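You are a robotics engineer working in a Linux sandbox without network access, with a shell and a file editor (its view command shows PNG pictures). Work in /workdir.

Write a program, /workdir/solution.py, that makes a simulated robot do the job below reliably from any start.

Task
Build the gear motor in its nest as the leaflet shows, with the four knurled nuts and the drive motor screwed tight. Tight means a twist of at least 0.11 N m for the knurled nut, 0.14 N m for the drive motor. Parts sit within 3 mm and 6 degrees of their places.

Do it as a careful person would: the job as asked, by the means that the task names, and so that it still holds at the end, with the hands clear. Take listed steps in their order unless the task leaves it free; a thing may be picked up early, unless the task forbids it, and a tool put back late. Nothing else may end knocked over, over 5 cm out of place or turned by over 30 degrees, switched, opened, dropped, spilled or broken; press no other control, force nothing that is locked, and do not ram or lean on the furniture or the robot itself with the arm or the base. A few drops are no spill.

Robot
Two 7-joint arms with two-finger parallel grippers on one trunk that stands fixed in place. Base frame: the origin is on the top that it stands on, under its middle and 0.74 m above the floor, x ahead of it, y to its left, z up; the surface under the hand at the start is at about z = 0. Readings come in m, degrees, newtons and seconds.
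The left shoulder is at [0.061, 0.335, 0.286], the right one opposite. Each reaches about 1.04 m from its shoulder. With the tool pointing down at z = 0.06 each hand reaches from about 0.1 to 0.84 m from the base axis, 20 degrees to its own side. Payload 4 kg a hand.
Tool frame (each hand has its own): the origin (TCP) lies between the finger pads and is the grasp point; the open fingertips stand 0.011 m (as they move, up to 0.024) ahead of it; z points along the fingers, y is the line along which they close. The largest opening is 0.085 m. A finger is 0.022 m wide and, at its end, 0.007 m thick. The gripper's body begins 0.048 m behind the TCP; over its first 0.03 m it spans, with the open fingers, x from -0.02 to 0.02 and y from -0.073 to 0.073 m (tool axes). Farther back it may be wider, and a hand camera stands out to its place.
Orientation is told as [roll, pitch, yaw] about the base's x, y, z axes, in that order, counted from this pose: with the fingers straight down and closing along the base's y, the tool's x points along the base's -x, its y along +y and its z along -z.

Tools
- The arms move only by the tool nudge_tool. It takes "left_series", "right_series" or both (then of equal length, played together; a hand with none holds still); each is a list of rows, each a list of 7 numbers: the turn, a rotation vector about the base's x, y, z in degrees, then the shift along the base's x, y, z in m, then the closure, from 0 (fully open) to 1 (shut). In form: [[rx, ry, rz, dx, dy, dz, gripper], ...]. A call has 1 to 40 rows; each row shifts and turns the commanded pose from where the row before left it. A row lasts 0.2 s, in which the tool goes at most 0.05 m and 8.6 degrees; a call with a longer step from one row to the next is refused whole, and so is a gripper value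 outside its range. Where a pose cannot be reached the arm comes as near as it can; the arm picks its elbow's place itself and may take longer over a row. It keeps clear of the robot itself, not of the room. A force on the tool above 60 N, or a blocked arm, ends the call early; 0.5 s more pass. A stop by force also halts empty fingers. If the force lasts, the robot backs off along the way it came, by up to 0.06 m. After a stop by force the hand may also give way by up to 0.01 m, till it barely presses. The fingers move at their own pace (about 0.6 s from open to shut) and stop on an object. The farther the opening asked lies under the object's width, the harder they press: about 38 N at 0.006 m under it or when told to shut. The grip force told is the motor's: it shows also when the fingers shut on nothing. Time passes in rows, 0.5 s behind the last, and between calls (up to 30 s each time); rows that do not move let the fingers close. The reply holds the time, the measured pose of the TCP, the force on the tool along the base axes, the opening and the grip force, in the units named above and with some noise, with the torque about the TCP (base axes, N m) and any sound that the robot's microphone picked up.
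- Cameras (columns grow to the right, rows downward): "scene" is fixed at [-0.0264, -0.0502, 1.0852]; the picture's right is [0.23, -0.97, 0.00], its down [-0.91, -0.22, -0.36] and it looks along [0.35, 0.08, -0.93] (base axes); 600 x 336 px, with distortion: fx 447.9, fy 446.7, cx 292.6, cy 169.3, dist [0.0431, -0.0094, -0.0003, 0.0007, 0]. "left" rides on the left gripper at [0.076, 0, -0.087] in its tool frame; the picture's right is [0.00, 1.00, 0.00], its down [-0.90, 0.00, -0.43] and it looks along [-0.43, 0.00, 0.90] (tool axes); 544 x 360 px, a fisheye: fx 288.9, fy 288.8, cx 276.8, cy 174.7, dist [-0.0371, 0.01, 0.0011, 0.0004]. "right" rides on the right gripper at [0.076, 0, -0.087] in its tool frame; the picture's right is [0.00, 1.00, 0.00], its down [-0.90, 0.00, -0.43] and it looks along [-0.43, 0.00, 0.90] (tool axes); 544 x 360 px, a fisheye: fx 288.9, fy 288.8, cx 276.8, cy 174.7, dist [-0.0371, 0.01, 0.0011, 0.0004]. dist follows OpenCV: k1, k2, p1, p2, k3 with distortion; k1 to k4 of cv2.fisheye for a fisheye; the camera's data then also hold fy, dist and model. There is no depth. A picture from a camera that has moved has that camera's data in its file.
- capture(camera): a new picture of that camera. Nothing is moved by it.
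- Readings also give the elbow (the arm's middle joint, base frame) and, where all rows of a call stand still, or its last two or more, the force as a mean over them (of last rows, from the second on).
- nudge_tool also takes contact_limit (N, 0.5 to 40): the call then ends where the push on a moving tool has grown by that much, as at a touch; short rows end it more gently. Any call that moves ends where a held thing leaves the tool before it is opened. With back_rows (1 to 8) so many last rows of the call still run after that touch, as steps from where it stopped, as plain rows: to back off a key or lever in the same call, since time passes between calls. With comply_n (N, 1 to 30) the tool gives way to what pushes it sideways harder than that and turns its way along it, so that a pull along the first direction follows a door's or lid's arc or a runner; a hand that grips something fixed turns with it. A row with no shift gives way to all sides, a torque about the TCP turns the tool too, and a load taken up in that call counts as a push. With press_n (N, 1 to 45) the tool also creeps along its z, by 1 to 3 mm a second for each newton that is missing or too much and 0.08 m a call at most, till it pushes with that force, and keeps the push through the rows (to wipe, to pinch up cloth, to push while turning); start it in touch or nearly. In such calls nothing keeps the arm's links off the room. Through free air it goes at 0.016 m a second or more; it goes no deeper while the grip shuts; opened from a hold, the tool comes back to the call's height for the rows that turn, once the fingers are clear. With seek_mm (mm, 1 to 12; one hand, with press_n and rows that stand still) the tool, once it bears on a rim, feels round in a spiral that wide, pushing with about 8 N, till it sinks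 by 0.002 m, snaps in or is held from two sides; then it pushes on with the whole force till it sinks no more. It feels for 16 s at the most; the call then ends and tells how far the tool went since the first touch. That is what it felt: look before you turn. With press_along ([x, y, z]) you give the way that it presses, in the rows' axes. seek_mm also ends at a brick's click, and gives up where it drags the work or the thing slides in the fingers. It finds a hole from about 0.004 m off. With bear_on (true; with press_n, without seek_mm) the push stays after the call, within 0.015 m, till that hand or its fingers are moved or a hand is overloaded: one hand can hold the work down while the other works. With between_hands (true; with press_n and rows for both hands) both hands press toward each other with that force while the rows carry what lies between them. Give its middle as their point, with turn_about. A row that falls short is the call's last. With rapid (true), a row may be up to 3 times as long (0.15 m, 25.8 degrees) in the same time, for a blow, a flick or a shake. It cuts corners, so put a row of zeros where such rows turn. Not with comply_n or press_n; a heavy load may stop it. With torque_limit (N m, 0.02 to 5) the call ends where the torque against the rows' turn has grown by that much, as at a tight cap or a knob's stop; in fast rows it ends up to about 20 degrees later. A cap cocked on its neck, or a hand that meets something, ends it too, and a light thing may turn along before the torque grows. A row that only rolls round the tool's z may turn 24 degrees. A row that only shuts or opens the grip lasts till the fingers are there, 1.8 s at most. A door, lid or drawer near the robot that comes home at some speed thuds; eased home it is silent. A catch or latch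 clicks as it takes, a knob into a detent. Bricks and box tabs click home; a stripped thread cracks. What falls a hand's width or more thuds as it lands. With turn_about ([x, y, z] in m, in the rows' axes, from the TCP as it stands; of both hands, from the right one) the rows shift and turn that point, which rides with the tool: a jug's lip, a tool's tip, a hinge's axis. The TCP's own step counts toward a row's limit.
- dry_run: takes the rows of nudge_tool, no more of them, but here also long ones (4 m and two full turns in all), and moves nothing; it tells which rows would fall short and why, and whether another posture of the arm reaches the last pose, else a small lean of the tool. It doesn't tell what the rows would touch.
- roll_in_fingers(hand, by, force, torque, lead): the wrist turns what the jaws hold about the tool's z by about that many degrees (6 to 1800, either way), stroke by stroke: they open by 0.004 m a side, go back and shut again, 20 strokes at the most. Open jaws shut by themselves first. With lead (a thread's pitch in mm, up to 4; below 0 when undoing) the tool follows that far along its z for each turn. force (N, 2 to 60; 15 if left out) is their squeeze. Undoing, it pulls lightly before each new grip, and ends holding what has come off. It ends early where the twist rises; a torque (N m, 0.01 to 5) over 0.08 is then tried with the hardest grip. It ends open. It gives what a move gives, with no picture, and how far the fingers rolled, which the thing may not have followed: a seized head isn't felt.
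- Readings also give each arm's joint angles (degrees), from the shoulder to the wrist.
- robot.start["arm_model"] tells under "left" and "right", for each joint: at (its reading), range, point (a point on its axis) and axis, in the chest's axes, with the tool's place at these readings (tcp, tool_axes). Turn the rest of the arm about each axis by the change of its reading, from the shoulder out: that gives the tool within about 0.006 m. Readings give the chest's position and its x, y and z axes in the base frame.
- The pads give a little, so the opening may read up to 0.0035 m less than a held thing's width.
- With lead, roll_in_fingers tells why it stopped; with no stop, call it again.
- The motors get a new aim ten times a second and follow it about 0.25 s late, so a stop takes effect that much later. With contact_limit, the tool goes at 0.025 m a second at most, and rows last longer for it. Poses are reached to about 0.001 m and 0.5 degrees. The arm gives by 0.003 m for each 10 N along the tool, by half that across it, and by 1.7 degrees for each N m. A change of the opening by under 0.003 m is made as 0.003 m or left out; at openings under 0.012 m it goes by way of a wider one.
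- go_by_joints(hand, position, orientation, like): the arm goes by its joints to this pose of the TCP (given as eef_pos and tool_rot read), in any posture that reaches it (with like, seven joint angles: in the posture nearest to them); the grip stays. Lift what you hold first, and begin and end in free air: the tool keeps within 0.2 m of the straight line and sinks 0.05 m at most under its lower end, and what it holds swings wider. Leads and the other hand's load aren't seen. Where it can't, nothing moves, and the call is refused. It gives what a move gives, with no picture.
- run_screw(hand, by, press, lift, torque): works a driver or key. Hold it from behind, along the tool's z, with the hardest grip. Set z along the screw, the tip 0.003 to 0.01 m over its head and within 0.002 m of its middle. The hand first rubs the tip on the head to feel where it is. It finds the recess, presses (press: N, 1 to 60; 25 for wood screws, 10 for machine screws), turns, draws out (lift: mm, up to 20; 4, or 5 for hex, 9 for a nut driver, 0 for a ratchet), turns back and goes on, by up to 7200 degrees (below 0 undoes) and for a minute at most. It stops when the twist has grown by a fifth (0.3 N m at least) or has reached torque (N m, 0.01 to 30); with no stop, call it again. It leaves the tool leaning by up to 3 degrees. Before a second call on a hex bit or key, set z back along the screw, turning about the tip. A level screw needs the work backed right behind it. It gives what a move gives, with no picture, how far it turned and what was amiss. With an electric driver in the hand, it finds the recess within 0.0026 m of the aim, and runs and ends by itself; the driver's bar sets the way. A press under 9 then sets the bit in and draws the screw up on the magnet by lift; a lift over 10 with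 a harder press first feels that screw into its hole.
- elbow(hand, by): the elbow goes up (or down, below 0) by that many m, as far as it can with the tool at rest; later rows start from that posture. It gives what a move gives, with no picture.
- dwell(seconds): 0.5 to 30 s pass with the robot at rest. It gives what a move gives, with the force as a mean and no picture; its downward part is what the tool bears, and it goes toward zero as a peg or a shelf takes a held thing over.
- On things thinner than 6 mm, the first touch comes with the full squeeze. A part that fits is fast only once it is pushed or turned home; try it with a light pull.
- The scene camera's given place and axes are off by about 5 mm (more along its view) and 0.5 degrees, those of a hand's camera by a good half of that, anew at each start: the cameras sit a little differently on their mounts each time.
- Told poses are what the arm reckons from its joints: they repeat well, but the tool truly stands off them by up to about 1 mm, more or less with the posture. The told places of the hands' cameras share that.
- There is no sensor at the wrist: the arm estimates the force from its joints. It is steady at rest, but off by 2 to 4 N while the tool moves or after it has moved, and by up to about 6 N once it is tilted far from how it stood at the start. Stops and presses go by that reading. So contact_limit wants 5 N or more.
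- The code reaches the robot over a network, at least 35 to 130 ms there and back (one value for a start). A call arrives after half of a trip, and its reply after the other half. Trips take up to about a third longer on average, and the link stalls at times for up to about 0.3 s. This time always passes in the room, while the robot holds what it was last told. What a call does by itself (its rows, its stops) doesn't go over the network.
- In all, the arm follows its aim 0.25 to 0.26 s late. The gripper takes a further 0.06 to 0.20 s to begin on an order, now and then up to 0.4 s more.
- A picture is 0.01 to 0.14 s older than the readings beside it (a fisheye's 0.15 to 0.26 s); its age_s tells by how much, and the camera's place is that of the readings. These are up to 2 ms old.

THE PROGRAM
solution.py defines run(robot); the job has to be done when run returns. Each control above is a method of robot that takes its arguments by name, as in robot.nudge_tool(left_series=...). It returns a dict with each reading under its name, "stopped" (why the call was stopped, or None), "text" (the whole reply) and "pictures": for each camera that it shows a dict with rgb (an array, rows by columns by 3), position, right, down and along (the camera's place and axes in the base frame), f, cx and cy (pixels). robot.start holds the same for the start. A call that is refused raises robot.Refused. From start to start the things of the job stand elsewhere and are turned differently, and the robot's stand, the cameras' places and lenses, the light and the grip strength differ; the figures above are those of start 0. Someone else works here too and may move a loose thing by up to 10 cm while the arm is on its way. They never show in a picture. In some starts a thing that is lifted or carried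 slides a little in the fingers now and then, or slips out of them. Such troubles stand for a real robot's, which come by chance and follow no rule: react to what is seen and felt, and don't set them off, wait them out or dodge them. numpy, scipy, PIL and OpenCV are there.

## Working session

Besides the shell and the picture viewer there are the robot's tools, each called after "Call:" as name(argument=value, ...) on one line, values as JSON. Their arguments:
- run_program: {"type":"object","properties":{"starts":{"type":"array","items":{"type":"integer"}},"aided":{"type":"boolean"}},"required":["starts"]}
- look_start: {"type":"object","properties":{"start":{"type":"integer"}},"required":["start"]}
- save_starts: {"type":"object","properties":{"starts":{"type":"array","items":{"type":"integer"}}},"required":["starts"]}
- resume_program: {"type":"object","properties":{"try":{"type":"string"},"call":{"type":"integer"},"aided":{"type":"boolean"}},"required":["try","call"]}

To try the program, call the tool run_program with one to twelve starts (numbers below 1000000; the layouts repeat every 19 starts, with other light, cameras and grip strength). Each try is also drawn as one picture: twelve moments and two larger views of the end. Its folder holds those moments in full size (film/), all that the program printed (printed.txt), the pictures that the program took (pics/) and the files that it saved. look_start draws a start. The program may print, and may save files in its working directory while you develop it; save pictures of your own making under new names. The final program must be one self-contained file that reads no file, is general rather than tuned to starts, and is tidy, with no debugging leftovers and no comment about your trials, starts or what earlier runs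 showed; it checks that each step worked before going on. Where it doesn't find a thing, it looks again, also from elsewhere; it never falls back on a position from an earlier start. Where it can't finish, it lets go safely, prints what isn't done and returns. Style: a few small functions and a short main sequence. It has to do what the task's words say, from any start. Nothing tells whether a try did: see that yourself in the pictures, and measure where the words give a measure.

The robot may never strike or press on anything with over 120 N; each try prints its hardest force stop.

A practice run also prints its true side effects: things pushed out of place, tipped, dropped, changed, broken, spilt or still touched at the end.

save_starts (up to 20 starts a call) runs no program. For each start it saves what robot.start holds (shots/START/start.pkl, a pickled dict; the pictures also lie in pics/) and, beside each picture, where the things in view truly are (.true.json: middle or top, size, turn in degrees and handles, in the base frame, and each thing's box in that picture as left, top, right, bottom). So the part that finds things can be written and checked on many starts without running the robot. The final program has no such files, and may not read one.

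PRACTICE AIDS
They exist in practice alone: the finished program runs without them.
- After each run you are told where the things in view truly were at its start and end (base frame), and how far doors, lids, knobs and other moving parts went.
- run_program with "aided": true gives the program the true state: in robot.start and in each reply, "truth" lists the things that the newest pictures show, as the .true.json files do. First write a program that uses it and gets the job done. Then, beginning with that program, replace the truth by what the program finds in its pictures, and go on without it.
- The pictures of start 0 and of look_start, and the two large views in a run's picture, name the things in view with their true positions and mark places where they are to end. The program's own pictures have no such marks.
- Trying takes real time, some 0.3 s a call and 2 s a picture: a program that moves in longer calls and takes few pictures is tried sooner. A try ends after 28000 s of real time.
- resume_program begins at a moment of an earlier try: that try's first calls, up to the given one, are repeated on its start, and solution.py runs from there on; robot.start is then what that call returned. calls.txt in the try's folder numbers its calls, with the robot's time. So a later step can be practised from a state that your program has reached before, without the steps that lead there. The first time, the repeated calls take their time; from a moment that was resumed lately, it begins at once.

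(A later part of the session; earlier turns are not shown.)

```bash
cd /workdir && cat p2.py
```

```text
# ---------------------------------------------------------------- the arms

UPPER_ARM, FOREARM, HAND, SHOULDER_HEIGHT = 420.8, 314.3, 310.0, 286.0
REACH = 718  # from the shoulder to the wrist
OPEN = 85
HIGH = 330
HAND_BALLS = np.array([(0, 0, 10, 25), (0, 50, 60, 25), (0, -50, 60, 25), (-78, 0, 92, 30),
                       *[(0, 0, z, 47) for z in (105, 150, 200, 255, HAND)]])


def tip_length(width):
    """How far the fingertips stand ahead of the grasp point."""
    return np.sqrt(57.5 ** 2 - (width / 2 - 5.7) ** 2) - 33.5


@lru_cache
def hand_points(opening):
    """Points on the undersides of the fingers, links, palm and camera."""
    y, z = opening / 2, -tip_length(opening)
    faces = [(-11, 11, y, y + 8, z), (-8, 8, y + 8, y + 13, z + 6), (-11, 11, y, y + 13, z + 20),
             (-20, 20, 0, y + 26, z + 38), (-20, 20, 0, 73, 48), (-38, 38, 0, 38, 77), (-100, -42, 0, 25, 72),
             (-47, 47, 0, 47, 150), (-47, 47, 0, 47, 230)]
    return np.array([(a, side * b, height) for x0, x1, y0, y1, height in faces for side in (1, -1)
                     for a in np.linspace(x0, x1, int((x1 - x0) / 5) + 2)
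                     for b in np.linspace(y0, y1, int((y1 - y0) / 5) + 2)])


def hand_balls(T):
    return np.c_[apply(T, HAND_BALLS[:, :3]), HAND_BALLS[:, 3]]


def rod(start, end, radius):
    return np.linspace((*start, radius), (*end, radius), int(norm(np.subtract(end, start)) / 30) + 2)


def gap(balls, others):
    return (cdist(balls[:, :3], others[:, :3]) - balls[:, 3:] - others[:, 3]).min()


STAND = np.vstack([rod((*COLUMNS[0], 0), (*COLUMNS[0], SHOULDER_HEIGHT), 48),
                   rod((*COLUMNS[1], 0), (*COLUMNS[1], SHOULDER_HEIGHT), 48),
                   rod((*COLUMNS[2], 0), (*COLUMNS[2], 40), 52), rod((*COLUMNS[2], 0), (*COLUMNS[2], 900), 30)])


class Arm:
    def __init__(self, robot, side, readings):
        self.robot, self.side, self.readings = robot, side, readings
        self.inward = -1 if side == 'left' else 1
        self.shoulder = np.array([*COLUMNS[int(side == 'right')], SHOULDER_HEIGHT])
        self.rest = self.posed(300, 5 * self.inward, 420)
        self.mount = CAMERA_MOUNT
        self.nest = None
        self.closure = 0.0

    @property
    def pose(self):
        roll, pitch, yaw = self.readings[self.side + '_tool_rot']
        return pose(1000 * np.array(self.readings[self.side + '_eef_pos']), yaw, pitch, roll)

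    @property
    def width(self):
        return 1000 * self.readings[self.side + '_width']

    def polar(self, T):
        """The wrist's radius and bearing from the shoulder, and the hand's height, twist and tilt."""
        wrist = apply(T, (0, 0, HAND)) - self.shoulder
        bearing = direction(wrist)
        return np.array([norm(wrist[:2]), bearing, T[2, 3], wrap(yaw_of(T) - bearing - 180), tilt_of(T)])

    def posed(self, radius, bearing, z, twist=0, tilt=0):
        T = pose((0, 0, z), bearing + 180 + twist, tilt)
        radius = min(radius, np.sqrt(REACH ** 2 - (z + HAND * T[2, 2] - SHOULDER_HEIGHT) ** 2))
        T[:2, 3] = self.shoulder[:2] + radius * heading(bearing) - HAND * T[:2, 2]
        return T

    def twist(self, T):
        return self.polar(T)[3]

    def above(self, point, twist):
        return pose(point, direction(point[:2] - self.shoulder[:2]) + 180 + twist)

    def links(self, T):
        """Balls that fill the upper arm, the forearm and the hand, with the elbow up."""
        wrist = apply(T, (0, 0, HAND))
        span = norm(wrist - self.shoulder)
        along = (wrist - self.shoulder) / span
        up = np.array([0, 0, 1]) - along[2] * along
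        ahead = (span ** 2 + UPPER_ARM ** 2 - FOREARM ** 2) / (2 * span)
        elbow = self.shoulder + ahead * along + np.sqrt(max(UPPER_ARM ** 2 - ahead ** 2, 0)) * up / norm(up)
        return rod(self.shoulder, elbow, 48), rod(elbow, wrist, 45), hand_balls(T)

    def margin(self, T, obstacles):
        """How far the arm stays from the ends of its reach, from itself and from these balls."""
        span = norm(apply(T, (0, 0, HAND)) - self.shoulder)
        if not 250 < span < REACH or abs(self.twist(T)) > 140:
            return -100
        upper, fore, hand = self.links(T)
        return min(span - 240, 725 - span, gap(hand, upper), gap(np.vstack([fore, hand]), obstacles))

    def call(self, control, **arguments):
        try:
            reply = getattr(self.robot, control)(**arguments)
        except self.robot.Refused as refusal:
            raise Trouble(refusal) from refusal
        self.readings.update(reply)
        return reply

    def rows(self, steps):
        return {self.side + '_series': [[*map(float, s[:3]), *map(float, s[3:] / 1000), self.closure]
                                        for s in np.array(steps)]}

    def play(self, steps, **options):
        """Run these steps; says whether they were stopped."""
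        return any(self.call('nudge_tool', **self.rows(steps[i:i + 40]), **options)['stopped']
                   for i in range(0, len(steps), 40))

    def reaches(self, goals):
        goals = goals[::-1 - len(goals) // 20][::-1]
        steps = [difference(b, a) for a, b in zip([self.pose, *goals], goals)]
        return 'fall short' not in self.robot.dry_run(**self.rows(steps))['text']

    def go(self, *goals):
        steps = []
        for a, b in zip([self.pose, *goals], goals):
            d = difference(b, a)
            n = int(max(norm(d[:3]) / 8.4, norm(d[3:]) / 45)) + 1
            steps += [d / n] * n
        stopped = self.play(steps)
        miss = difference(goals[-1], self.pose)
        if stopped or norm(miss[:3]) > 4 or norm(miss[3:]) > 10:
            raise Trouble(f'the {self.side} hand did not get where it was sent')

    def rise(self, z):
        start = self.polar(self.pose)
        if start[2] < z - 3:
            self.go(*self.leg(start, np.r_[start[:2], z, start[3:]]))

    def settle(self, goal, within=0.25):
        """Bring the hand finely to a pose; each correction rides on a small hop that frees the joints."""
        for _ in range(10):
            d = difference(goal, self.pose)
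            turned = abs(d[:3]).max() > 0.32
            if norm(d[3:5]) < within and abs(d[5]) < 0.6 and not turned:
                return
            if norm(d[:3]) > 6 or norm(d[3:]) > 12:
                raise Trouble(f'the {self.side} hand is held up')
            hop = np.array([0, 0, 1.2 * turned, 0, 0, 2.5])
            d[:3] *= turned
            self.play([d * (0.9 if norm(d[3:]) > 1.2 else 0.5) + hop, -hop])

    def lower(self, z, force=6, step=2.5):
        """Go straight down to height z or till something is in the way; gives the height that is left."""
        left = self.pose[2, 3] - z
        for _ in range(6):
            n = int(abs(left) / step) + 1
            stopped = self.play([(0, 0, 0, 0, 0, -left / n)] * n, contact_limit=force)
            before, left = left, self.pose[2, 3] - z
            if not stopped or left < 0.5 or before - left < 0.5:
                break
        return left

    def open_to(self, width):
        closure = float(np.clip(1 - width / OPEN, 0, 1))
        if closure != self.closure:
            self.closure = closure
            self.play([np.zeros(6)])

    def leg(self, start, end, lag=1):
        """Poses between two sets of polar coordinates; with a lag over 1 the hand twists late."""
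        change = end - start
        n = int(max(abs(change) / (35, 3.5, 35, 7.5, 5))) + 1
        return [self.posed(*(start + change * (s, s, s, s ** lag, s))) for s in np.linspace(0, 1, n + 1)[1:]]

    def route(self, goal, z, margin):
        """Poses that swing the hand round the shoulder at height z, twisting where there is most room."""
        start, end = self.polar(self.pose), self.polar(goal)
        up, over = (np.r_[p[:2], max(p[2], z), p[3:]] for p in (start, end))
        swing = max((self.leg(up, over, lag) for lag in (1, 0.3, 3)),
                    key=lambda leg: min(20, *(margin(self, T) for T in leg)))
        return [*self.leg(start, up), *swing, *self.leg(over, end)[:-1], goal]

    def unwind(self, T):
        """Go by the joints to a pose, in the plain posture with the elbow up."""
        self.call('go_by_joints', hand=self.side, position=(T[:3, 3] / 1000).tolist(),
                  orientation=[0, 0, float(yaw_of(T))], like=[float(self.inward * self.polar(T)[1]), 20, 0, 100, 0, 60, 0])

    def look(self):
        self.call('dwell', seconds=0.5)
        return View(self.robot.capture(camera=self.side)['pictures'][self.side], self)


# ---------------------------------------------------------------- ways to hold a part

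# held: the part's pose in the hand; width: what the fingers span; direct: fit to go into the nest so.
Grip = namedtuple('Grip', 'arm part held width direct')

# Tilt of the hand and shift along its x. Only the first holds a part as it has to go in.
LEANS = [(0, 0), (0, 5), (0, -5), (0, 7), (0, -7), (15, -4), (-15, 4), (25, -4), (-25, 4), (35, -4), (-35, 4)]
RACK_LEANS = {'carrier': [(0, 0)], 'screw': [(0, 0), (12, 0), (-12, 0), (22, 0), (-22, 0)]}
TILTS = (-37, 56)  # near the bench, with the camera under and over the hand


def in_rack(part, T):
    return upright(T) and T[2, 3] > part.length + 15


def lowest_tips(tilt):
    """The least height of the fingertips' middle at which their corners clear the bench."""
    return 1.5 + 11 * abs(np.sin(np.radians(tilt)))


def next_rest(part, held):
    """The most upright way in which a part that is held so can be laid on the bench."""
    return next((rest for rest in part.rests if TILTS[0] < tilt_of(pose(tilt=rest) @ inv(held)) < TILTS[1]), None)


def standing_holds(part, T):
    """Ways to take an upright part: the hand's pose, the part's pose in it, the width, direct."""
    sides = [(yaw, part.width, -part.bite) for yaw in range(0, 360, 90 if part.square else 30 if part.tall > 5 else 15)]
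    studs = [(yaw, 66, part.tall - 14) for yaw in range(45, 360, 90) if part is FLANGE]
    for yaw, width, tips in sides + studs:
        for tilt, shift in RACK_LEANS[part.kind] if in_rack(part, T) else LEANS:
            z = max(tips, lowest_tips(tilt) - part.length)
            hand = T @ pose(yaw=yaw) @ pose((shift, 0, z), 0, tilt) @ pose((0, 0, tip_length(width)))
            direct = width == part.width and (tilt == shift == 0 or in_rack(part, T))
            if direct or part is not FLANGE or width != part.width:
                yield hand, inv(hand) @ T @ pose(yaw=0 if part.square or part.kind == 'carrier' else yaw), width, direct


def lying_holds(part, T):
    """Ways to take a fallen part, with the fingers closing along the line about which it has to be turned up."""
    waist = apply(T, part.waist)
    for spin in range(0, 360 if T[2, 2] < -0.99 else 1, 90 if part.square else 30):
        for yaw, tilt in [(yaw, tilt) for yaw in (0, 180) for tilt in (-35, -20, 0, 20, 35, 45, 55)]:
            z = max(waist[2] - 4, lowest_tips(tilt))
            aside = np.clip((z - waist[2] + 2) / np.tan(np.radians(tilt or 90)), -7, 7) if z > waist[2] - 2 else 0
            hand = (pose(waist * (1, 1, 0), yaw_of(T) + spin + yaw) @ pose((-aside, 0, z), 0, tilt)
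                    @ pose((0, 0, tip_length(part.width))))
            held = inv(hand) @ T @ pose(yaw=-spin)
            yield hand, held, part.width, part is MOTOR and TILTS[0] < tilt_of(inv(held)) < TILTS[1]


def stud_room(hand, width, nest):
    """How far the fingers stay from the studs that stand beside them."""
    studs = abs(apply(inv(pose(hand[:3, 3], yaw_of(hand))) @ nest, np.c_[STUDS, np.zeros(4)])[:, :2])
    studs = studs[norm(studs, axis=1) > 6]
    return min(norm(np.maximum(studs - (x, width / 2 + y), 0), axis=1).min() for x, y in ((11, 11), (8, 16))) - 2


# ---------------------------------------------------------------- the job

# Wrist radius, inward bearing and tilt of the views of the bench. After the first two, a view is only
# taken where the earlier ones show the mat under the hand.
SURVEY = [(200, 15, 25), (220, 15, 0), (240, -30, 0), (420, -10, 0), (320, -5, 25), (420, 25, 0), (350, 30, 25),
          (420, 55, 0), (240, 65, 0)]
FAR_SURVEY = [(560, 35, 25), (600, 20, 12), (560, 8, 25)]
OVERLOOK = pose((40, 0, 140))
PECKS = [np.zeros(2), *[r * heading(a + 30 * i) for i, r in enumerate((0.8, 1.5, 2.2)) for a in (0, 180, 60, 240, 120, 300)]]
TRIES = 5


class Job:
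    def __init__(self, robot):
        readings = dict(robot.start)
        self.arms = [Arm(robot, side, readings) for side in ('left', 'right')]
        self.steps = list(LEAFLET)
        self.busy = None       # the arm that is not at rest
        self.grip = None       # what it holds
        self.bench = None
        self.bare = None       # where the mat was bare at first
        self.nest = None
        self.slot = None       # where in the rack a part was last taken
        self.body = pose()     # the flange with its studs, relative to the nest
        self.spin = 0          # how far the carrier on top is turned from the leaflet's way

    def wanted(self):
        return [part for part, _ in self.steps]

    # ---- moving about

    def margin(self, arm, T):
        other = self.arms[arm is self.arms[0]]
        margin = arm.margin(T, np.vstack([STAND, *other.links(other.rest)]))
        return min(margin, self.bench.edge_room(hand_balls(T))) if self.bench else margin

    def use(self, arm):
        if self.busy not in (None, arm):
            self.travel(self.busy, self.busy.rest)
        self.busy = arm

    def route(self, arm, goal):
        """A way to the goal on which the hand and its load pass over everything."""
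        if not self.bench:
            return arm.route(goal, 310, self.margin)
        points = hand_points(round(arm.width))[::3]
        if self.grip:
            points = np.vstack([points, apply(self.grip.held, self.grip.part.rims[:, :3])])
        points = np.array([apply(raised(T, -T[2, 3]), points) for T in arm.route(goal, 0, self.margin)])
        return arm.route(goal, min(max(self.bench.lift(points), 100 - points[..., 2].min()), HIGH), self.margin)

    def travel(self, arm, goal):
        self.use(arm)
        arm.go(*self.route(arm, goal))

    def look_from(self, arm, T):
        """A picture from this pose, or from as near above it as there is room."""
        arm.open_to(OPEN)
        self.travel(arm, raised(T, np.clip(self.bench.lift(apply(T, hand_points(OPEN))), 0, 80)) if self.bench else T)
        return arm.look()

    def go_to_rest(self, arm):
        """Rise, and take the resting pose in the plain posture, whatever posture the arm has got into."""
        with suppress(Trouble):
            arm.rise(HIGH + 20)
        try:
            arm.unwind(arm.rest)
        except Trouble:
            with suppress(Trouble):
                arm.go(*arm.route(arm.rest, HIGH, self.margin))
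                arm.unwind(arm.rest)
        if self.busy is arm and norm(difference(arm.rest, arm.pose)) < 20:
            self.busy = None
< truncated lines 325-472 >
..., hand @ OVERLOOK if upright(T) else raised(hand, 60)))
                if margin > 10:
                    cost = 0.25 * max(40 - margin, 0) + 0.004 * abs(arm.twist(hand)) + 0.3 * (arm is not self.busy)
                    found.append((merit - cost, Grip(arm, part, held, width, direct), hand))
        return [way[1:] for way in sorted(found, key=lambda way: -way[0])]

    def plan(self, part, T, place, blocked=()):
        ways = (way for way in self.grips(part, T, blocked) if not way[0].direct or self.seating(way[0], place) is not None)
        for grip, hand in islice(ways, 16):
            self.use(grip.arm)
            first = hand @ OVERLOOK if upright(T) else raised(hand, 60)
            if grip.arm.reaches([*self.route(grip.arm, first), raised(hand, 50), hand]):
                return grip, hand
        raise Trouble('no hand reaches it')

    def grasp(self, grip, hand, spare=8):
        """Come down round the part from above and close on it; says whether the way was free."""
        arm, over = grip.arm, grip.part.bite + 3
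        arm.open_to(grip.width + spare)
        arm.go(raised(hand, arm.pose[2, 3] - hand[2, 3]))
        for height, force, step in ((over, 10, 5), (0, 8, 3)):
            if arm.lower(hand[2, 3] + height, force, step) > 1.5:
                arm.rise(arm.pose[2, 3] + 50)
                return False
            arm.settle(raised(hand, height), 0.4)
        x, _, z = (inv(arm.pose) @ hand)[:3, 3]
        arm.open_to(grip.width - 7)
        self.grip = grip._replace(held=pose((x, 0, z)) @ grip.held)
        if not self.holding():
            arm.open_to(grip.width + spare)
            raise Trouble('the fingers did not get hold of it')
        return True

    def pick(self, part, T, place):
        blocked = []
        for _ in range(7):
            grip, hand = self.plan(part, T, place, blocked)
            if upright(T):
                planned, T = T, self.sight(grip, hand, T)
                if norm((T - planned)[:2, 3]) > 6 or abs(wrap(yaw_of(T) - yaw_of(planned))) > 7:
                    continue
                hand = T @ inv(planned) @ hand
            else:
                self.travel(grip.arm, raised(hand, 60))
            if self.grasp(grip, raised(hand, grip.arm.nest[2, 3] - NEST.length)):
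                break
            blocked.append(hand)
        else:
            raise Trouble('the fingers do not get at it')
        self.bench.take(part, T)
        if in_rack(part, T):
            self.slot = T
            grip.arm.go(*[raised(grip.arm.pose, z) for z in range(5, 65, 5)])

    def holding(self):
        if self.grip and not -3.5 < self.grip.arm.width - self.grip.width < 2:
            self.grip = None
        return self.grip is not None

    def check_grip(self):
        if not self.holding():
            raise Trouble('it is not in the fingers')

    def sits_true(self):
        """Whether the part is seen as the fingers took it; if it has only slid down, allow for that."""
        self.check_grip()
        arm, part, held = self.grip[:3]
        view = arm.look()
        x, y = abs(moved(part.outline, held)[:, :2]).T
        outline, expected = part.outline[(y < 0.4 * part.width) | (x > 16)], view.hand @ held
        seen, _ = sharpest([view], [outline], expected, upward(-8, 3))
        seen, quality = fit([view], [outline], seen, (0.2, 0.2, 1, 1, 0))
        slide = expected[2, 3] - seen[2, 3]
        if slide > 1.4 and quality > 0.4:
            self.grip = self.grip._replace(held=inv(view.hand) @ raised(expected, -slide))
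        return quality > 0.3 or part is MOTOR

    def let_go(self):
        grip, self.grip = self.grip, None
        if grip:
            grip.arm.open_to(grip.width + 6)
            grip.arm.play([(0, 0, 0, 0, 0, 20)] * 3)

    def landings(self):
        """Poses in which the held part may be left: as upright as can be on a free place, or else in its slot."""
        arm, part, held = self.grip[:3]
        rest = next_rest(part, held)
        if rest is None:
            yield [self.slot @ pose(yaw=yaw) for yaw in range(0, 360, 15)]
            return
        for place in self.bench.free_places(self.nest[:2, 3]):
            if min(norm(place - a.shoulder[:2]) for a in self.arms) > 300 and norm(place) > 200:
                poses = [part.resting(place, yaw, rest) for yaw in range(0, 360, 15)]
                yield [T for T in poses if self.bench.lift(apply(T @ inv(held), hand_points(OPEN))) < 20]

    def set_down(self):
        """Leave the held part where a hand can take it well; gives its pose there."""
        arm, part, held = self.grip[:3]

        def ease(T):
            hand = T @ inv(held)
            onward = [self.margin(other, G) for G, then, *_ in lying_holds(part, T) for other in self.arms
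                      if (next_rest(part, then) or 0) < abs(tilt_of(T)) - 1] if not upright(T) else []
            return min(self.margin(arm, hand), max(onward, default=60), 60) - 0.1 * abs(arm.twist(hand))
        ways = (T for poses in self.landings() for T in sorted(poses, key=ease)[::-1][:3] if ease(T) > 10)
        for T in islice(ways, 12):
            hand = T @ inv(held)
            above = raised(hand, 50 if in_rack(part, T) else 25)
            if arm.reaches([*self.route(arm, above), hand]):
                break
        else:
            raise Trouble('there is no free place for it')
        self.travel(arm, above)
        self.check_grip()
        arm.settle(above, 0.6)
        arm.lower(hand[2, 3] - 6, 5, 2)
        self.let_go()
        self.bench.put(part, T)
        if abs(tilt_of(hand)) > 5:
            self.go_to_rest(arm)
        return T if upright(T) else self.examine(part, apply(T, part.waist)[:2])

    # ---- putting it in

    def seat(self, arm, part, place):
        frame = pose(self.body[:3, 3], self.spin) if part.kind == 'planet' else self.body
        return arm.nest @ frame @ pose((*place, part.seat), 180 * (part.kind == 'carrier'))

    def seating(self, grip, place):
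        """The hand's pose with the part home, turned so that the fingers pass between the studs."""
        arm, part = grip.arm, grip.part
        seat, studs = self.seat(arm, part, place), arm.nest @ self.body
        hands = [seat @ pose(yaw=yaw) @ inv(grip.held)
                 for yaw in range(0, 360, {'planet': 5, 'carrier': 120}.get(part.kind, 90))]
        ways = [((8 if part is MOTOR else min(stud_room(hand, part.width, studs), 8)) - 0.005 * abs(arm.twist(hand)), hand)
                for hand in hands if self.margin(arm, hand) > 5]
        room, hand = max(ways, key=lambda way: way[0], default=(0, None))
        return hand if room > 2 else None

    def insert(self, place):
        """Lower the part to its seat, trying a little to each side where it bears on a rim; the bush, to its hole."""
        arm, part = self.grip[:2]
        over = STUD_TOP + 12 + part.length - part.seat
        hand = self.seating(self.grip, place)
        if hand is None:
            return False
        self.travel(arm, raised(hand, over))
        held = self.grip.held
        if not self.sits_true():
            return False
        hand = hand @ held @ inv(self.grip.held)
        arm.settle(raised(hand, over), 0.6)
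        height = max(arm.lower(hand[2, 3] + part.entry + 2, 8, 5), 0) + part.entry + 2
        for offset in PECKS:
            arm.settle(pose((*offset, height)) @ hand)
            if part is BUSH:
                return True
            arm.lower(hand[2, 3] + part.proud - (part.kind != 'planet'), 7)
            self.check_grip()
            height = arm.pose[2, 3] - hand[2, 3] + 2.5
            if height - 2.5 < part.guided:
                return True
            arm.play([(0, 0, 0, 0, 0, 2.5)])
        arm.rise(hand[2, 3] + over)
        return False

    def seen_home(self, arm, part, place):
        """Whether the part is seen in its place; where exactly it is tells where the next ones go."""
        seat = self.seat(arm, part, place)
        twists = (-70, 70) if part.kind == 'planet' or part.hole > 20 else (-120, -40, 40, 120)
        views = [self.look_from(arm, arm.above((*seat[:2, 3], seat[2, 3] + 60), twist))
                 for twist in twists[::1 if arm.twist(arm.pose) < 0 else -1]]
        outlines = [part.outline] * len(views)
        seen, _ = sharpest(views, outlines, seat, sideways(4 if part.kind == 'planet' else 0, 0.5))
        seen, quality = fit(views, outlines, seen, (1, 1, 1, 2 * part.square, 0))
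        if part.kind == 'carrier':
            self.spin = wrap(pin_yaw(views, seat) - yaw_of(seat), 120) + yaw_of(self.body)
        if quality < 0.5 or abs(seen[2, 3] - seat[2, 3]) > 3:
            return False
        seen = inv(arm.nest) @ seen
        if part.kind == 'planet':
            self.spin = (self.spin + wrap(direction(seen[:2, 3] - self.body[:2, 3]) - direction(place))) / 2.5
        elif part in (FLANGE, BUSH, PLATE):
            self.body = pose((*seen[:2, 3], 0), yaw_of(seen))
        return True

    def felt_height(self, arm, part, place):
        """How far above home the fingertips find the part; the bush is pressed home on the way."""
        opening = part.width - 7 if part.width > 30 else 0
        top = raised(self.seat(arm, part, place), part.tall * (part is MOTOR))
        return self.touch(arm, pose(top[:3, 3], yaw_of(arm.nest @ self.body)), opening, (20, 32, 45, 45) * (part is BUSH))

    def take_again(self, grip, place, height, deeper=0):
        """Close the upright hand on a part that stands in the nest, so high above home."""
        arm, part = grip.arm, grip.part
        grip = grip._replace(held=pose((0, 0, part.bite + deeper - tip_length(part.width)), yaw_of(grip.held)))
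        hand = self.seating(grip, place)
        if hand is not None:
            arm.open_to(part.width + 8)
            self.travel(arm, raised(hand, deeper + max(height + part.bite + 8, STUD_TOP + 20 - part.seat)))
            arm.settle(raised(hand, arm.pose[2, 3] - hand[2, 3]), 0.5)
        if hand is None or not self.grasp(grip, raised(hand, height)):
            raise Trouble('the fingers do not get at it in the nest')

    def leave(self, grip, place):
        """Let go of the part, and feel and see whether it is home; if it stands too high or leans, take it out again."""
        arm, part = grip.arm, grip.part
        planet = part.kind == 'planet'
        self.let_go()
        if planet and self.seen_home(arm, part, place):
            return True
        height = self.felt_height(arm, part, place)
        if height < 1.5:
            return height > -2 and (self.seen_home(arm, part, place) or not planet)
        self.take_again(grip, place, height, np.clip(height - planet * part.proud, 0, 10))
        arm.go(*[raised(arm.pose, z) for z in range(5, 75, 5)])
        return False

    def press_in(self, grip, place):
        """Feel the bush into its hole and press it home; if it leans, stand it up by closing on it crosswise."""
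        arm, part = grip.arm, grip.part
        hand = self.seating(grip, place)
        for _ in range(TRIES):
            if self.holding():
                arm.play([np.zeros(6)] * 3, press_n=12, seek_mm=1.5)
                self.let_go()
            height = self.felt_height(arm, part, place)
            if height < -2:
                return False
            if height < 1.5:
                self.seen_home(arm, part, place)
                return True
            hand = min((hand @ pose(yaw=turn) for turn in (90, -90)), key=lambda G: abs(arm.twist(G)))
            self.grasp(grip, raised(hand, 3), part.width)
        self.let_go()
        raise Failure(f'the {part.name} is stuck')

    def screw(self, grip, place):
        """Turn the part in till it is tight and feel that it has come down; if not, undo it again."""
        arm, part = grip.arm, grip.part
        if not (self.holding() and upright(arm.pose)):
            self.let_go()
            height = self.felt_height(arm, part, place)
            if height < -2:
                return False
            self.take_again(grip, place, height)
        turned, tight = 0, False
        while not tight and turned < 360 * (part.proud / part.pitch + 3):
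            reply = arm.call('roll_in_fingers', hand=arm.side, by=720, lead=part.pitch, torque=part.torque)
            turned += max(reply['fingers rolled'], 90)
            tight = 'torque' in (reply['stopped'] or '')
        self.let_go()
        self.go_to_rest(arm)
        height = self.felt_height(arm, part, place)
        if height < 1:
            if tight or height < -2:
                return height > -2
        self.take_again(grip, place, height)
        for _ in range(5):
            arm.call('roll_in_fingers', hand=arm.side, by=-720, lead=-part.pitch, torque=2 * part.torque)
            if arm.width < part.width + 2:
                self.go_to_rest(arm)
                return False
        self.let_go()
        raise Failure(f'the {part.name} is stuck')

    def fetch(self, part, T, place):
        """Get the part into a grip that is fit for the nest, putting it down and taking it anew as need be."""
        for _ in range(5):
            if self.holding():
                T = self.set_down()
            self.pick(part, self.search(part, place) if T is None else T, place)
            if self.grip.direct:
                return
        raise Trouble('it could not be taken the right way')

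    def add(self, part, place):
        """Do one step of the leaflet. A part that gets lost is first looked for at its place in the nest."""
        secure = {'screw': self.screw, 'bush': self.press_in}.get(part.kind, self.leave)
        T, grip, lost = next(iter(self.bench.find(part)), None), None, False
        for _ in range(TRIES):
            try:
                if lost and secure(grip, place):
                    return
                self.fetch(part, T, place)
                grip, lost = self.grip, False
                if self.insert(place) and secure(grip, place):
                    return
            except Trouble as trouble:
                print(f'{part.name}: {trouble}; trying again')
                self.stand_back()
                lost = grip is not None and not self.holding()
            T = None
        raise Failure(f'the {part.name} could not be put in')

    def stand_back(self):
        if self.busy:
            self.go_to_rest(self.busy)

    def finish(self):
        """Put down what is still held and take the hands clear."""
        with suppress(Trouble):
            if self.holding():
                self.set_down()
        if self.holding():
            self.grip.arm.lower(0)
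            self.let_go()
        self.stand_back()


def run(robot):
    job = Job(robot)
    try:
        job.prepare()
        while job.steps:
            job.add(*job.steps[0])
            print('in place:', job.steps.pop(0)[0].name)
    except Failure as reason:
        print(f'Stopped: {reason}. Not done:', ', '.join(part.name for part in job.wanted()))
    job.finish()
```

```bash
cd /workdir && sed -n 322,476p p2.py
```

```text
                arm.unwind(arm.rest)
        if self.busy is arm and norm(difference(arm.rest, arm.pose)) < 20:
            self.busy = None

    # ---- getting to know the bench

    def survey(self):
        self.bench, views = None, []
        for arm in self.arms:
            self.go_to_rest(arm)
        for arm in self.arms:
            for i, (radius, bearing, tilt) in enumerate(SURVEY + FAR_SURVEY):
                T = arm.posed(radius, bearing * arm.inward, 310, 0, tilt)
                if i < 2 or Bench(views).edge_room(hand_balls(T)) > (25 if i < len(SURVEY) else 100):
                    views.append(self.look_from(arm, T))
            rests = [arm.posed(300, bearing * arm.inward, 420) for bearing in (-25, -15, -5)]
            arm.rest = next((T for T in rests if Bench(views).edge_room(hand_balls(T)) > 25), arm.rest)
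        self.map(views)

    def map(self, views):
        self.bench = Bench(views)
        if self.nest is not None:
            self.bench.reserve(self.nest)
            for part, T in self.bench.stock(self.wanted()):
                self.bench.put(part, T)

    def prepare(self):
        """Find the nest, and let each hand learn from it how its camera sits."""
        for _ in range(3):
            with suppress(Trouble):
                self.survey()
                nest = self.rough_nest()
                for arm in self.arms[::-1]:
                    self.calibrate(arm, nest)
                self.nest = self.arms[0].nest
                self.map(self.bench.views)
                self.bare = self.bench.mat
                return
        raise Failure('the nest was not found')

    def rough_nest(self):
        """The nest's pose from the map; its x points the way that has the rack on the right."""
        white = from_above(self.bench.views, 45, 'white')[0]
        poses = [T @ pose(yaw=yaw) for T in self.bench.find(NEST) for yaw in range(0, 360, 90)]
        if not poses:
            raise Trouble('the nest is not in view')

        def whiteness(T, offsets):
            return white[cells(apply(T, [(RACK[0] + x, RACK[1] + y, 0) for x in offsets for y in range(-80, 81, 5)]))].mean()
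        return max(poses, key=lambda T: whiteness(T, (-8, 0, 8)) - whiteness(T, (-30, 30)))

    def calibrate(self, arm, nest):
        views = [self.look_from(arm, arm.above((*nest[:2, 3], z), twist) @ pose((ahead, 0, 0)))
                 for twist, z, ahead in ((0, 180, 0), (-45, 95, 0), (-90, 180, 70), (-130, 95, 0),
                                         (45, 95, 0), (90, 180, 70), (130, 95, 0), (130, 180, 0))]
        arm.nest = raised(nest, self.touch(arm, nest, 20))
        for outline, reaches, turn in ((NEST_HOLE, (12, 8, 4), 0), (NEST.outline, (4, 2, 1.5, 1.5), 3)):
            mount, guess = arm.mount, arm.nest

            def place(x):
                arm.mount = pose(x[:3]) @ mount @ pose((0, 0, 0), *x[3:6])
                arm.nest = guess @ pose((x[6], x[7], 0), x[8])
                return arm.nest
            x, quality = solve(views, [outline] * len(views), place, (3, 3, 3, 0.4, 0.4, 0.4, 5, 5, turn), reaches)
            place(x)
        if quality < 0.5:
            arm.mount = CAMERA_MOUNT
            raise Trouble('what stands there does not look like the nest')

    def touch(self, arm, T, opening, forces=()):
        """How far above T the fingertips meet a surface; one a little too high is pressed with these forces in turn."""
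        hand = min((T @ pose((0, 0, tip_length(opening)), yaw) for yaw in range(0, 360, 90)), key=lambda G: abs(arm.twist(G)))
        arm.open_to(opening)
        self.travel(arm, raised(hand, 60))
        arm.settle(raised(hand, 60), 0.4)
        arm.lower(hand[2, 3] + 14, 10, 5)
        arm.lower(hand[2, 3] - 5, 5, 2)
        for force in forces:
            if 0.8 < arm.pose[2, 3] - hand[2, 3] < 8.5:
                arm.play([np.zeros(6)] * 8, press_n=force)
        height = arm.pose[2, 3] - tip_length(arm.width) - T[2, 3]
        arm.play([(0, 0, 0, 0, 0, 20)] * 4)
        return height

    # ---- finding a part

    def sight(self, grip, hand, T):
        """The exact pose of an upright part near T, seen from far and from near."""
        arm, part = grip.arm, grip.part
        far = self.look_from(arm, hand @ OVERLOOK)
        score, colour = likeness([far], part, T[2, 3])
        score *= distances(T[:2, 3]) < 18
        if score.max() < 0.2:
            raise Trouble('it is not where it was seen')
        seen = best_place(part, T[2, 3], score, colour)
        seen = pose(seen[:3, 3], yaw_of(T) + part.square * wrap(yaw_of(seen) - yaw_of(T), 90))
        seen, _ = sharpest([far], [part.outline], seen, sideways(min(0.4 * part.width, 15), 1))
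        seen, _ = fit([far], [part.outline], seen, (3, 3, 0, 3 * part.square, 0))
        hover = seen @ inv(T) @ hand
        near = self.look_from(arm, raised(hover, T[2, 3] + max(45, part.tall + 24) - hover[2, 3]))
        seen, quality = fit([far, near], [part.outline] * 2, seen, (3, 3, 2, 3 * part.square, 0))
        if quality < 0.6 or abs(seen[2, 3] - T[2, 3]) > 4:
            raise Trouble('what lies there does not look like it')
        yaw = yaw_of(T) + wrap(pin_yaw([far, near], seen) - yaw_of(T), 120) if part.kind == 'carrier' else yaw_of(seen)
        return pose((*seen[:2, 3], T[2, 3]), yaw)

    def examine(self, part, place):
        """Look at a place from three sides, and make out how the part lies there."""
        poses = [pose((*place, 15), yaw, tilt) @ pose((0, 0, 80)) for yaw in range(0, 360, 20) for tilt in (0, 15, -15, 30, -30)]
        poses = [T for T in poses if self.bench.lift(apply(T, hand_points(OPEN))) < 80]
        arm, poses = max(((arm, [T for T in poses if self.margin(arm, T) > 25]) for arm in self.arms),
                         key=lambda way: len(way[1]))
        if len(poses) < 3:
            raise Trouble('no hand reaches it')
        poses.sort(key=arm.twist)
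        views = [self.look_from(arm, poses[int(share * len(poses))]) for share in (0.1, 0.5, 0.9)]
        T, quality = make_out(views, part, place)
        if quality < 0.35:
            raise Trouble('what lies there does not look like it')
        return T

    def search(self, part, place):
        """Look over the bench afresh, and closely at whatever may be the part."""
        self.survey()
        for T in self.bench.find(part, 2):
            with suppress(Trouble):
                return self.sight(*self.plan(part, T, place), T)
        for spot in self.bench.strays(part, self.wanted(), self.bare)[:4]:
            with suppress(Trouble):
                return self.examine(part, spot)
        raise Trouble('it was not found')

    # ---- taking it and putting it down

    def grips(self, part, T, blocked):
        """The ways to take the part at T, the best first."""
        room, found = self.bench.room(part, T), []
        for hand, held, width, direct in (standing_holds if upright(T) else lying_holds)(part, T):
            points, tilt = hand_points(width + 8), abs(tilt_of(hand))
            spaces = [room(apply(hand, points[which])) for which in (points[:, 2] < 0, points[:, 2] >= 0)]
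            merit = sum(1.5 * min(space, 6) + 0.2 * space - 6 * (space <= 0) for space in spaces) - 0.05 * tilt
            merit -= 8 * sum(norm(difference(hand, other) / (12, 12, 12, 2, 2, 2)) < 2 for other in blocked)
            if upright(T):
                merit += 5 * (direct and tilt < 1)
            elif direct:
                merit += 15 - 0.08 * abs(tilt_of(inv(held)))
            else:
                rest = next_rest(part, held)
                merit -= 0.2 * rest + 0.07 * abs(tilt_of(pose(tilt=rest) @ inv(held)))
            for arm in self.arms:
                margin = min(self.margin(arm, G) for G in (hand, hand @ OVERLOOK if upright(T) else raised(hand, 60)))
                if margin > 10:
                    cost = 0.25 * max(40 - margin, 0) + 0.004 * abs(arm.twist(hand)) + 0.3 * (arm is not self.busy)
                    found.append((merit - cost, Grip(arm, part, held, width, direct), hand))
        return [way[1:] for way in sorted(found, key=lambda way: -way[0])]
```

```bash
cd /workdir && cat runs/028_start8/log.txt | sed -n 24,62p | cut -c1-220; for s in 11 15 16; do echo == $s; grep -n -E "TROUBLE|INJECT|felt|touch|press|MB" runs/028_start$s/log.txt | cut -c1-200; done; cat bushtail.py
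```

```text
  288    lower insert left 1.10 [-1.6 -1.4  1.1] [ 0.3 -0.3]
  301    touch -0.39
  319    fit seen_home v42 q0.81 d [-0.1  -0.15  0.09] y0.0 z48.7
  319    seen True body [-0.1  -0.15  0.  ] y0.0 spin 0.0
in place: output flange
  319 == bronze bush real 347
  329   plan [ 408. -252.   18.] y-0.0 right tw-13 t-0 direct room 4.0 m85 
  334    fit sight v43 q1.00 d [-0.27 -0.3   0.  ] y-0.0 z18.0
  336    fit sight v44 q0.95 d [-0.24  0.03 -0.55] y-0.0 z17.4
  346   picked w20.8 f 25.9 [  0.11   0.   -19.06] y-0.0
  350    held v45 q0.87 [ 0.01 -0.02  0.  ]
  350    TRUE held [-1.26  0.6  -8.54] top 0.5 tilt 1
  354 INJECT tip -0.7491246749078735
  361    lower add left 4.70 [ 1.5  0.2 -0.6] [0.3 0.1]
  370    felt 12.2
  372    touch 12.24
  386    TROUBLE ['press_in', 'grasp'] the fingers did not get hold of it
bronze bush: the fingers did not get hold of it; trying again
  401    felt 12.9
  403    touch 12.94
  419    TROUBLE ['press_in', 'grasp'] the fingers did not get hold of it
bronze bush: the fingers did not get hold of it; trying again
  433    felt 14.5
  434    touch 14.54
  445    TROUBLE ['press_in', 'grasp'] the fingers did not get hold of it
bronze bush: the fingers did not get hold of it; trying again
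  463    felt 11.4
  465    touch 11.44
  479    TROUBLE ['press_in', 'grasp'] the fingers did not get hold of it
bronze bush: the fingers did not get hold of it; trying again
  495    felt 11.7
  497    touch 11.74
  511    TROUBLE ['press_in', 'grasp'] the fingers did not get hold of it
bronze bush: the fingers did not get hold of it; trying again
Stopped: the bronze bush could not be put in. Not done: bronze bush, output carrier, brass planet gear, brass planet gear, brass planet gear, grey ring gear, black carrier, white planet gear, white planet gear, white pla
  516 end real 515 MB 267
== 11
2:  150    touch -0.06
6:  204    touch 0.36
18:  264    touch 0.03
29:  307 INJECT tip -1.2975772308745355
31:  324    touch -5.88
36:  443    TROUBLE ['search', 'sight'] what lies there does not look like it
40:  457    TROUBLE ['search', 'sight'] what lies there does not look like it
51:  539    TROUBLE ['pick', 'sight'] what lies there does not look like it
53:  559    touch -4.68
64:  706    STOP ['add', 'press_in', 'call'] stopped in row 3 (right hand): it sank and bears again, or is held from two sides; the commanded pose is now the measured one
65:  720    touch -0.26
78:  797    touch 0.97
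84:  824 end real 800 MB 271
== 15
2:  150    touch 0.35
6:  200    touch 0.26
18:  269    touch 0.12
34:  347    TROUBLE ['insert', 'go'] the right hand did not get where it was sent
36:  369    touch -4.66
47:  513 INJECT aim -1.1564929588251924
48:  540    press 12 1.5 [ 0.35  0.01 48.45] y-90.5 [-4.1 -1.1  8. ] ['the right tool went since the first touch: [0.0004, -0.0013, -0.0034]']
49:  553    felt 2.1
50:  555    press 20 None [ 0.55  2.01 46.65] y-90.0 [-4.3 -3.6 21.1] []
51:  557    press 32 None [ 0.85  2.11 45.65] y-89.9 [-6.  -6.6 33.3] []
52:  559    touch -0.06
69:  649    touch 0.97
75:  675 end real 710 MB 273
== 16
2:  140    touch 0.16
6:  198    touch 0.38
18:  259    touch -0.33
29:  322 INJECT tip 1.2141458113453196
31:  350    felt 8.6
32:  352    touch 8.60
34:  385    press 12 1.5 [ 0.38 -1.01 39.72] y-179.4 [0.9 1.  7.5] ['the left tool went since the first touch: [-0.0003, -0.0001, -0.0036]']
35:  398    felt 6.9
36:  401    press 20 None [ 0.68 -0.41 51.92] y90.3 [-1.6  3.  19.6] []
37:  403    press 32 None [ 0.98 -0.41 45.22] y90.3 [-2.5  4.2 32.2] []
38:  404    touch -0.50
55:  480    felt 4.7
56:  482    touch 4.72
63:  516    TROUBLE ['pick', 'sight'] what lies there does not look like it
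65:  538    touch -5.25
68:  641    TROUBLE ['search', 'sight'] it is not where it was seen
70:  646    TROUBLE ['search', 'sight'] it is not where it was seen
96:  801    felt 4.4
97:  802    touch 4.38
104:  838    TROUBLE ['pick', 'sight'] what lies there does not look like it
106:  857    touch -5.26
109:  956    TROUBLE ['search', 'sight'] it is not where it was seen
111:  962    TROUBLE ['search', 'sight'] it is not where it was seen
116:  962    TROUBLE ['search', 'examine'] no hand reaches it
117:  962    TROUBLE ['search', 'examine'] no hand reaches it
158: 1262    touch 1.50
164: 1291 end real 1224 MB 263


# ======== fault injection: aim the bush off along the hand's x, and push it onto the rim
_press_in = Job.press_in
def press_in(job, grip, place):
    if job.holding() and not CTX.get('injected'):
        CTX['injected'] = 1; arm = grip.arm; rng = np.random.default_rng()
        kind = rng.choice(['aim', 'aim', 'tip']); e = rng.choice([-1, 1]) * rng.uniform(0.6, 1.3)
        say('INJECT', kind, e)
        arm.settle(arm.pose @ pose((e, 0, 0)))
        if kind == 'tip':
            arm.lower(arm.pose[2, 3] - 9, 7); job.let_go()
    return _press_in(job, grip, place)
Job.press_in = press_in
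```

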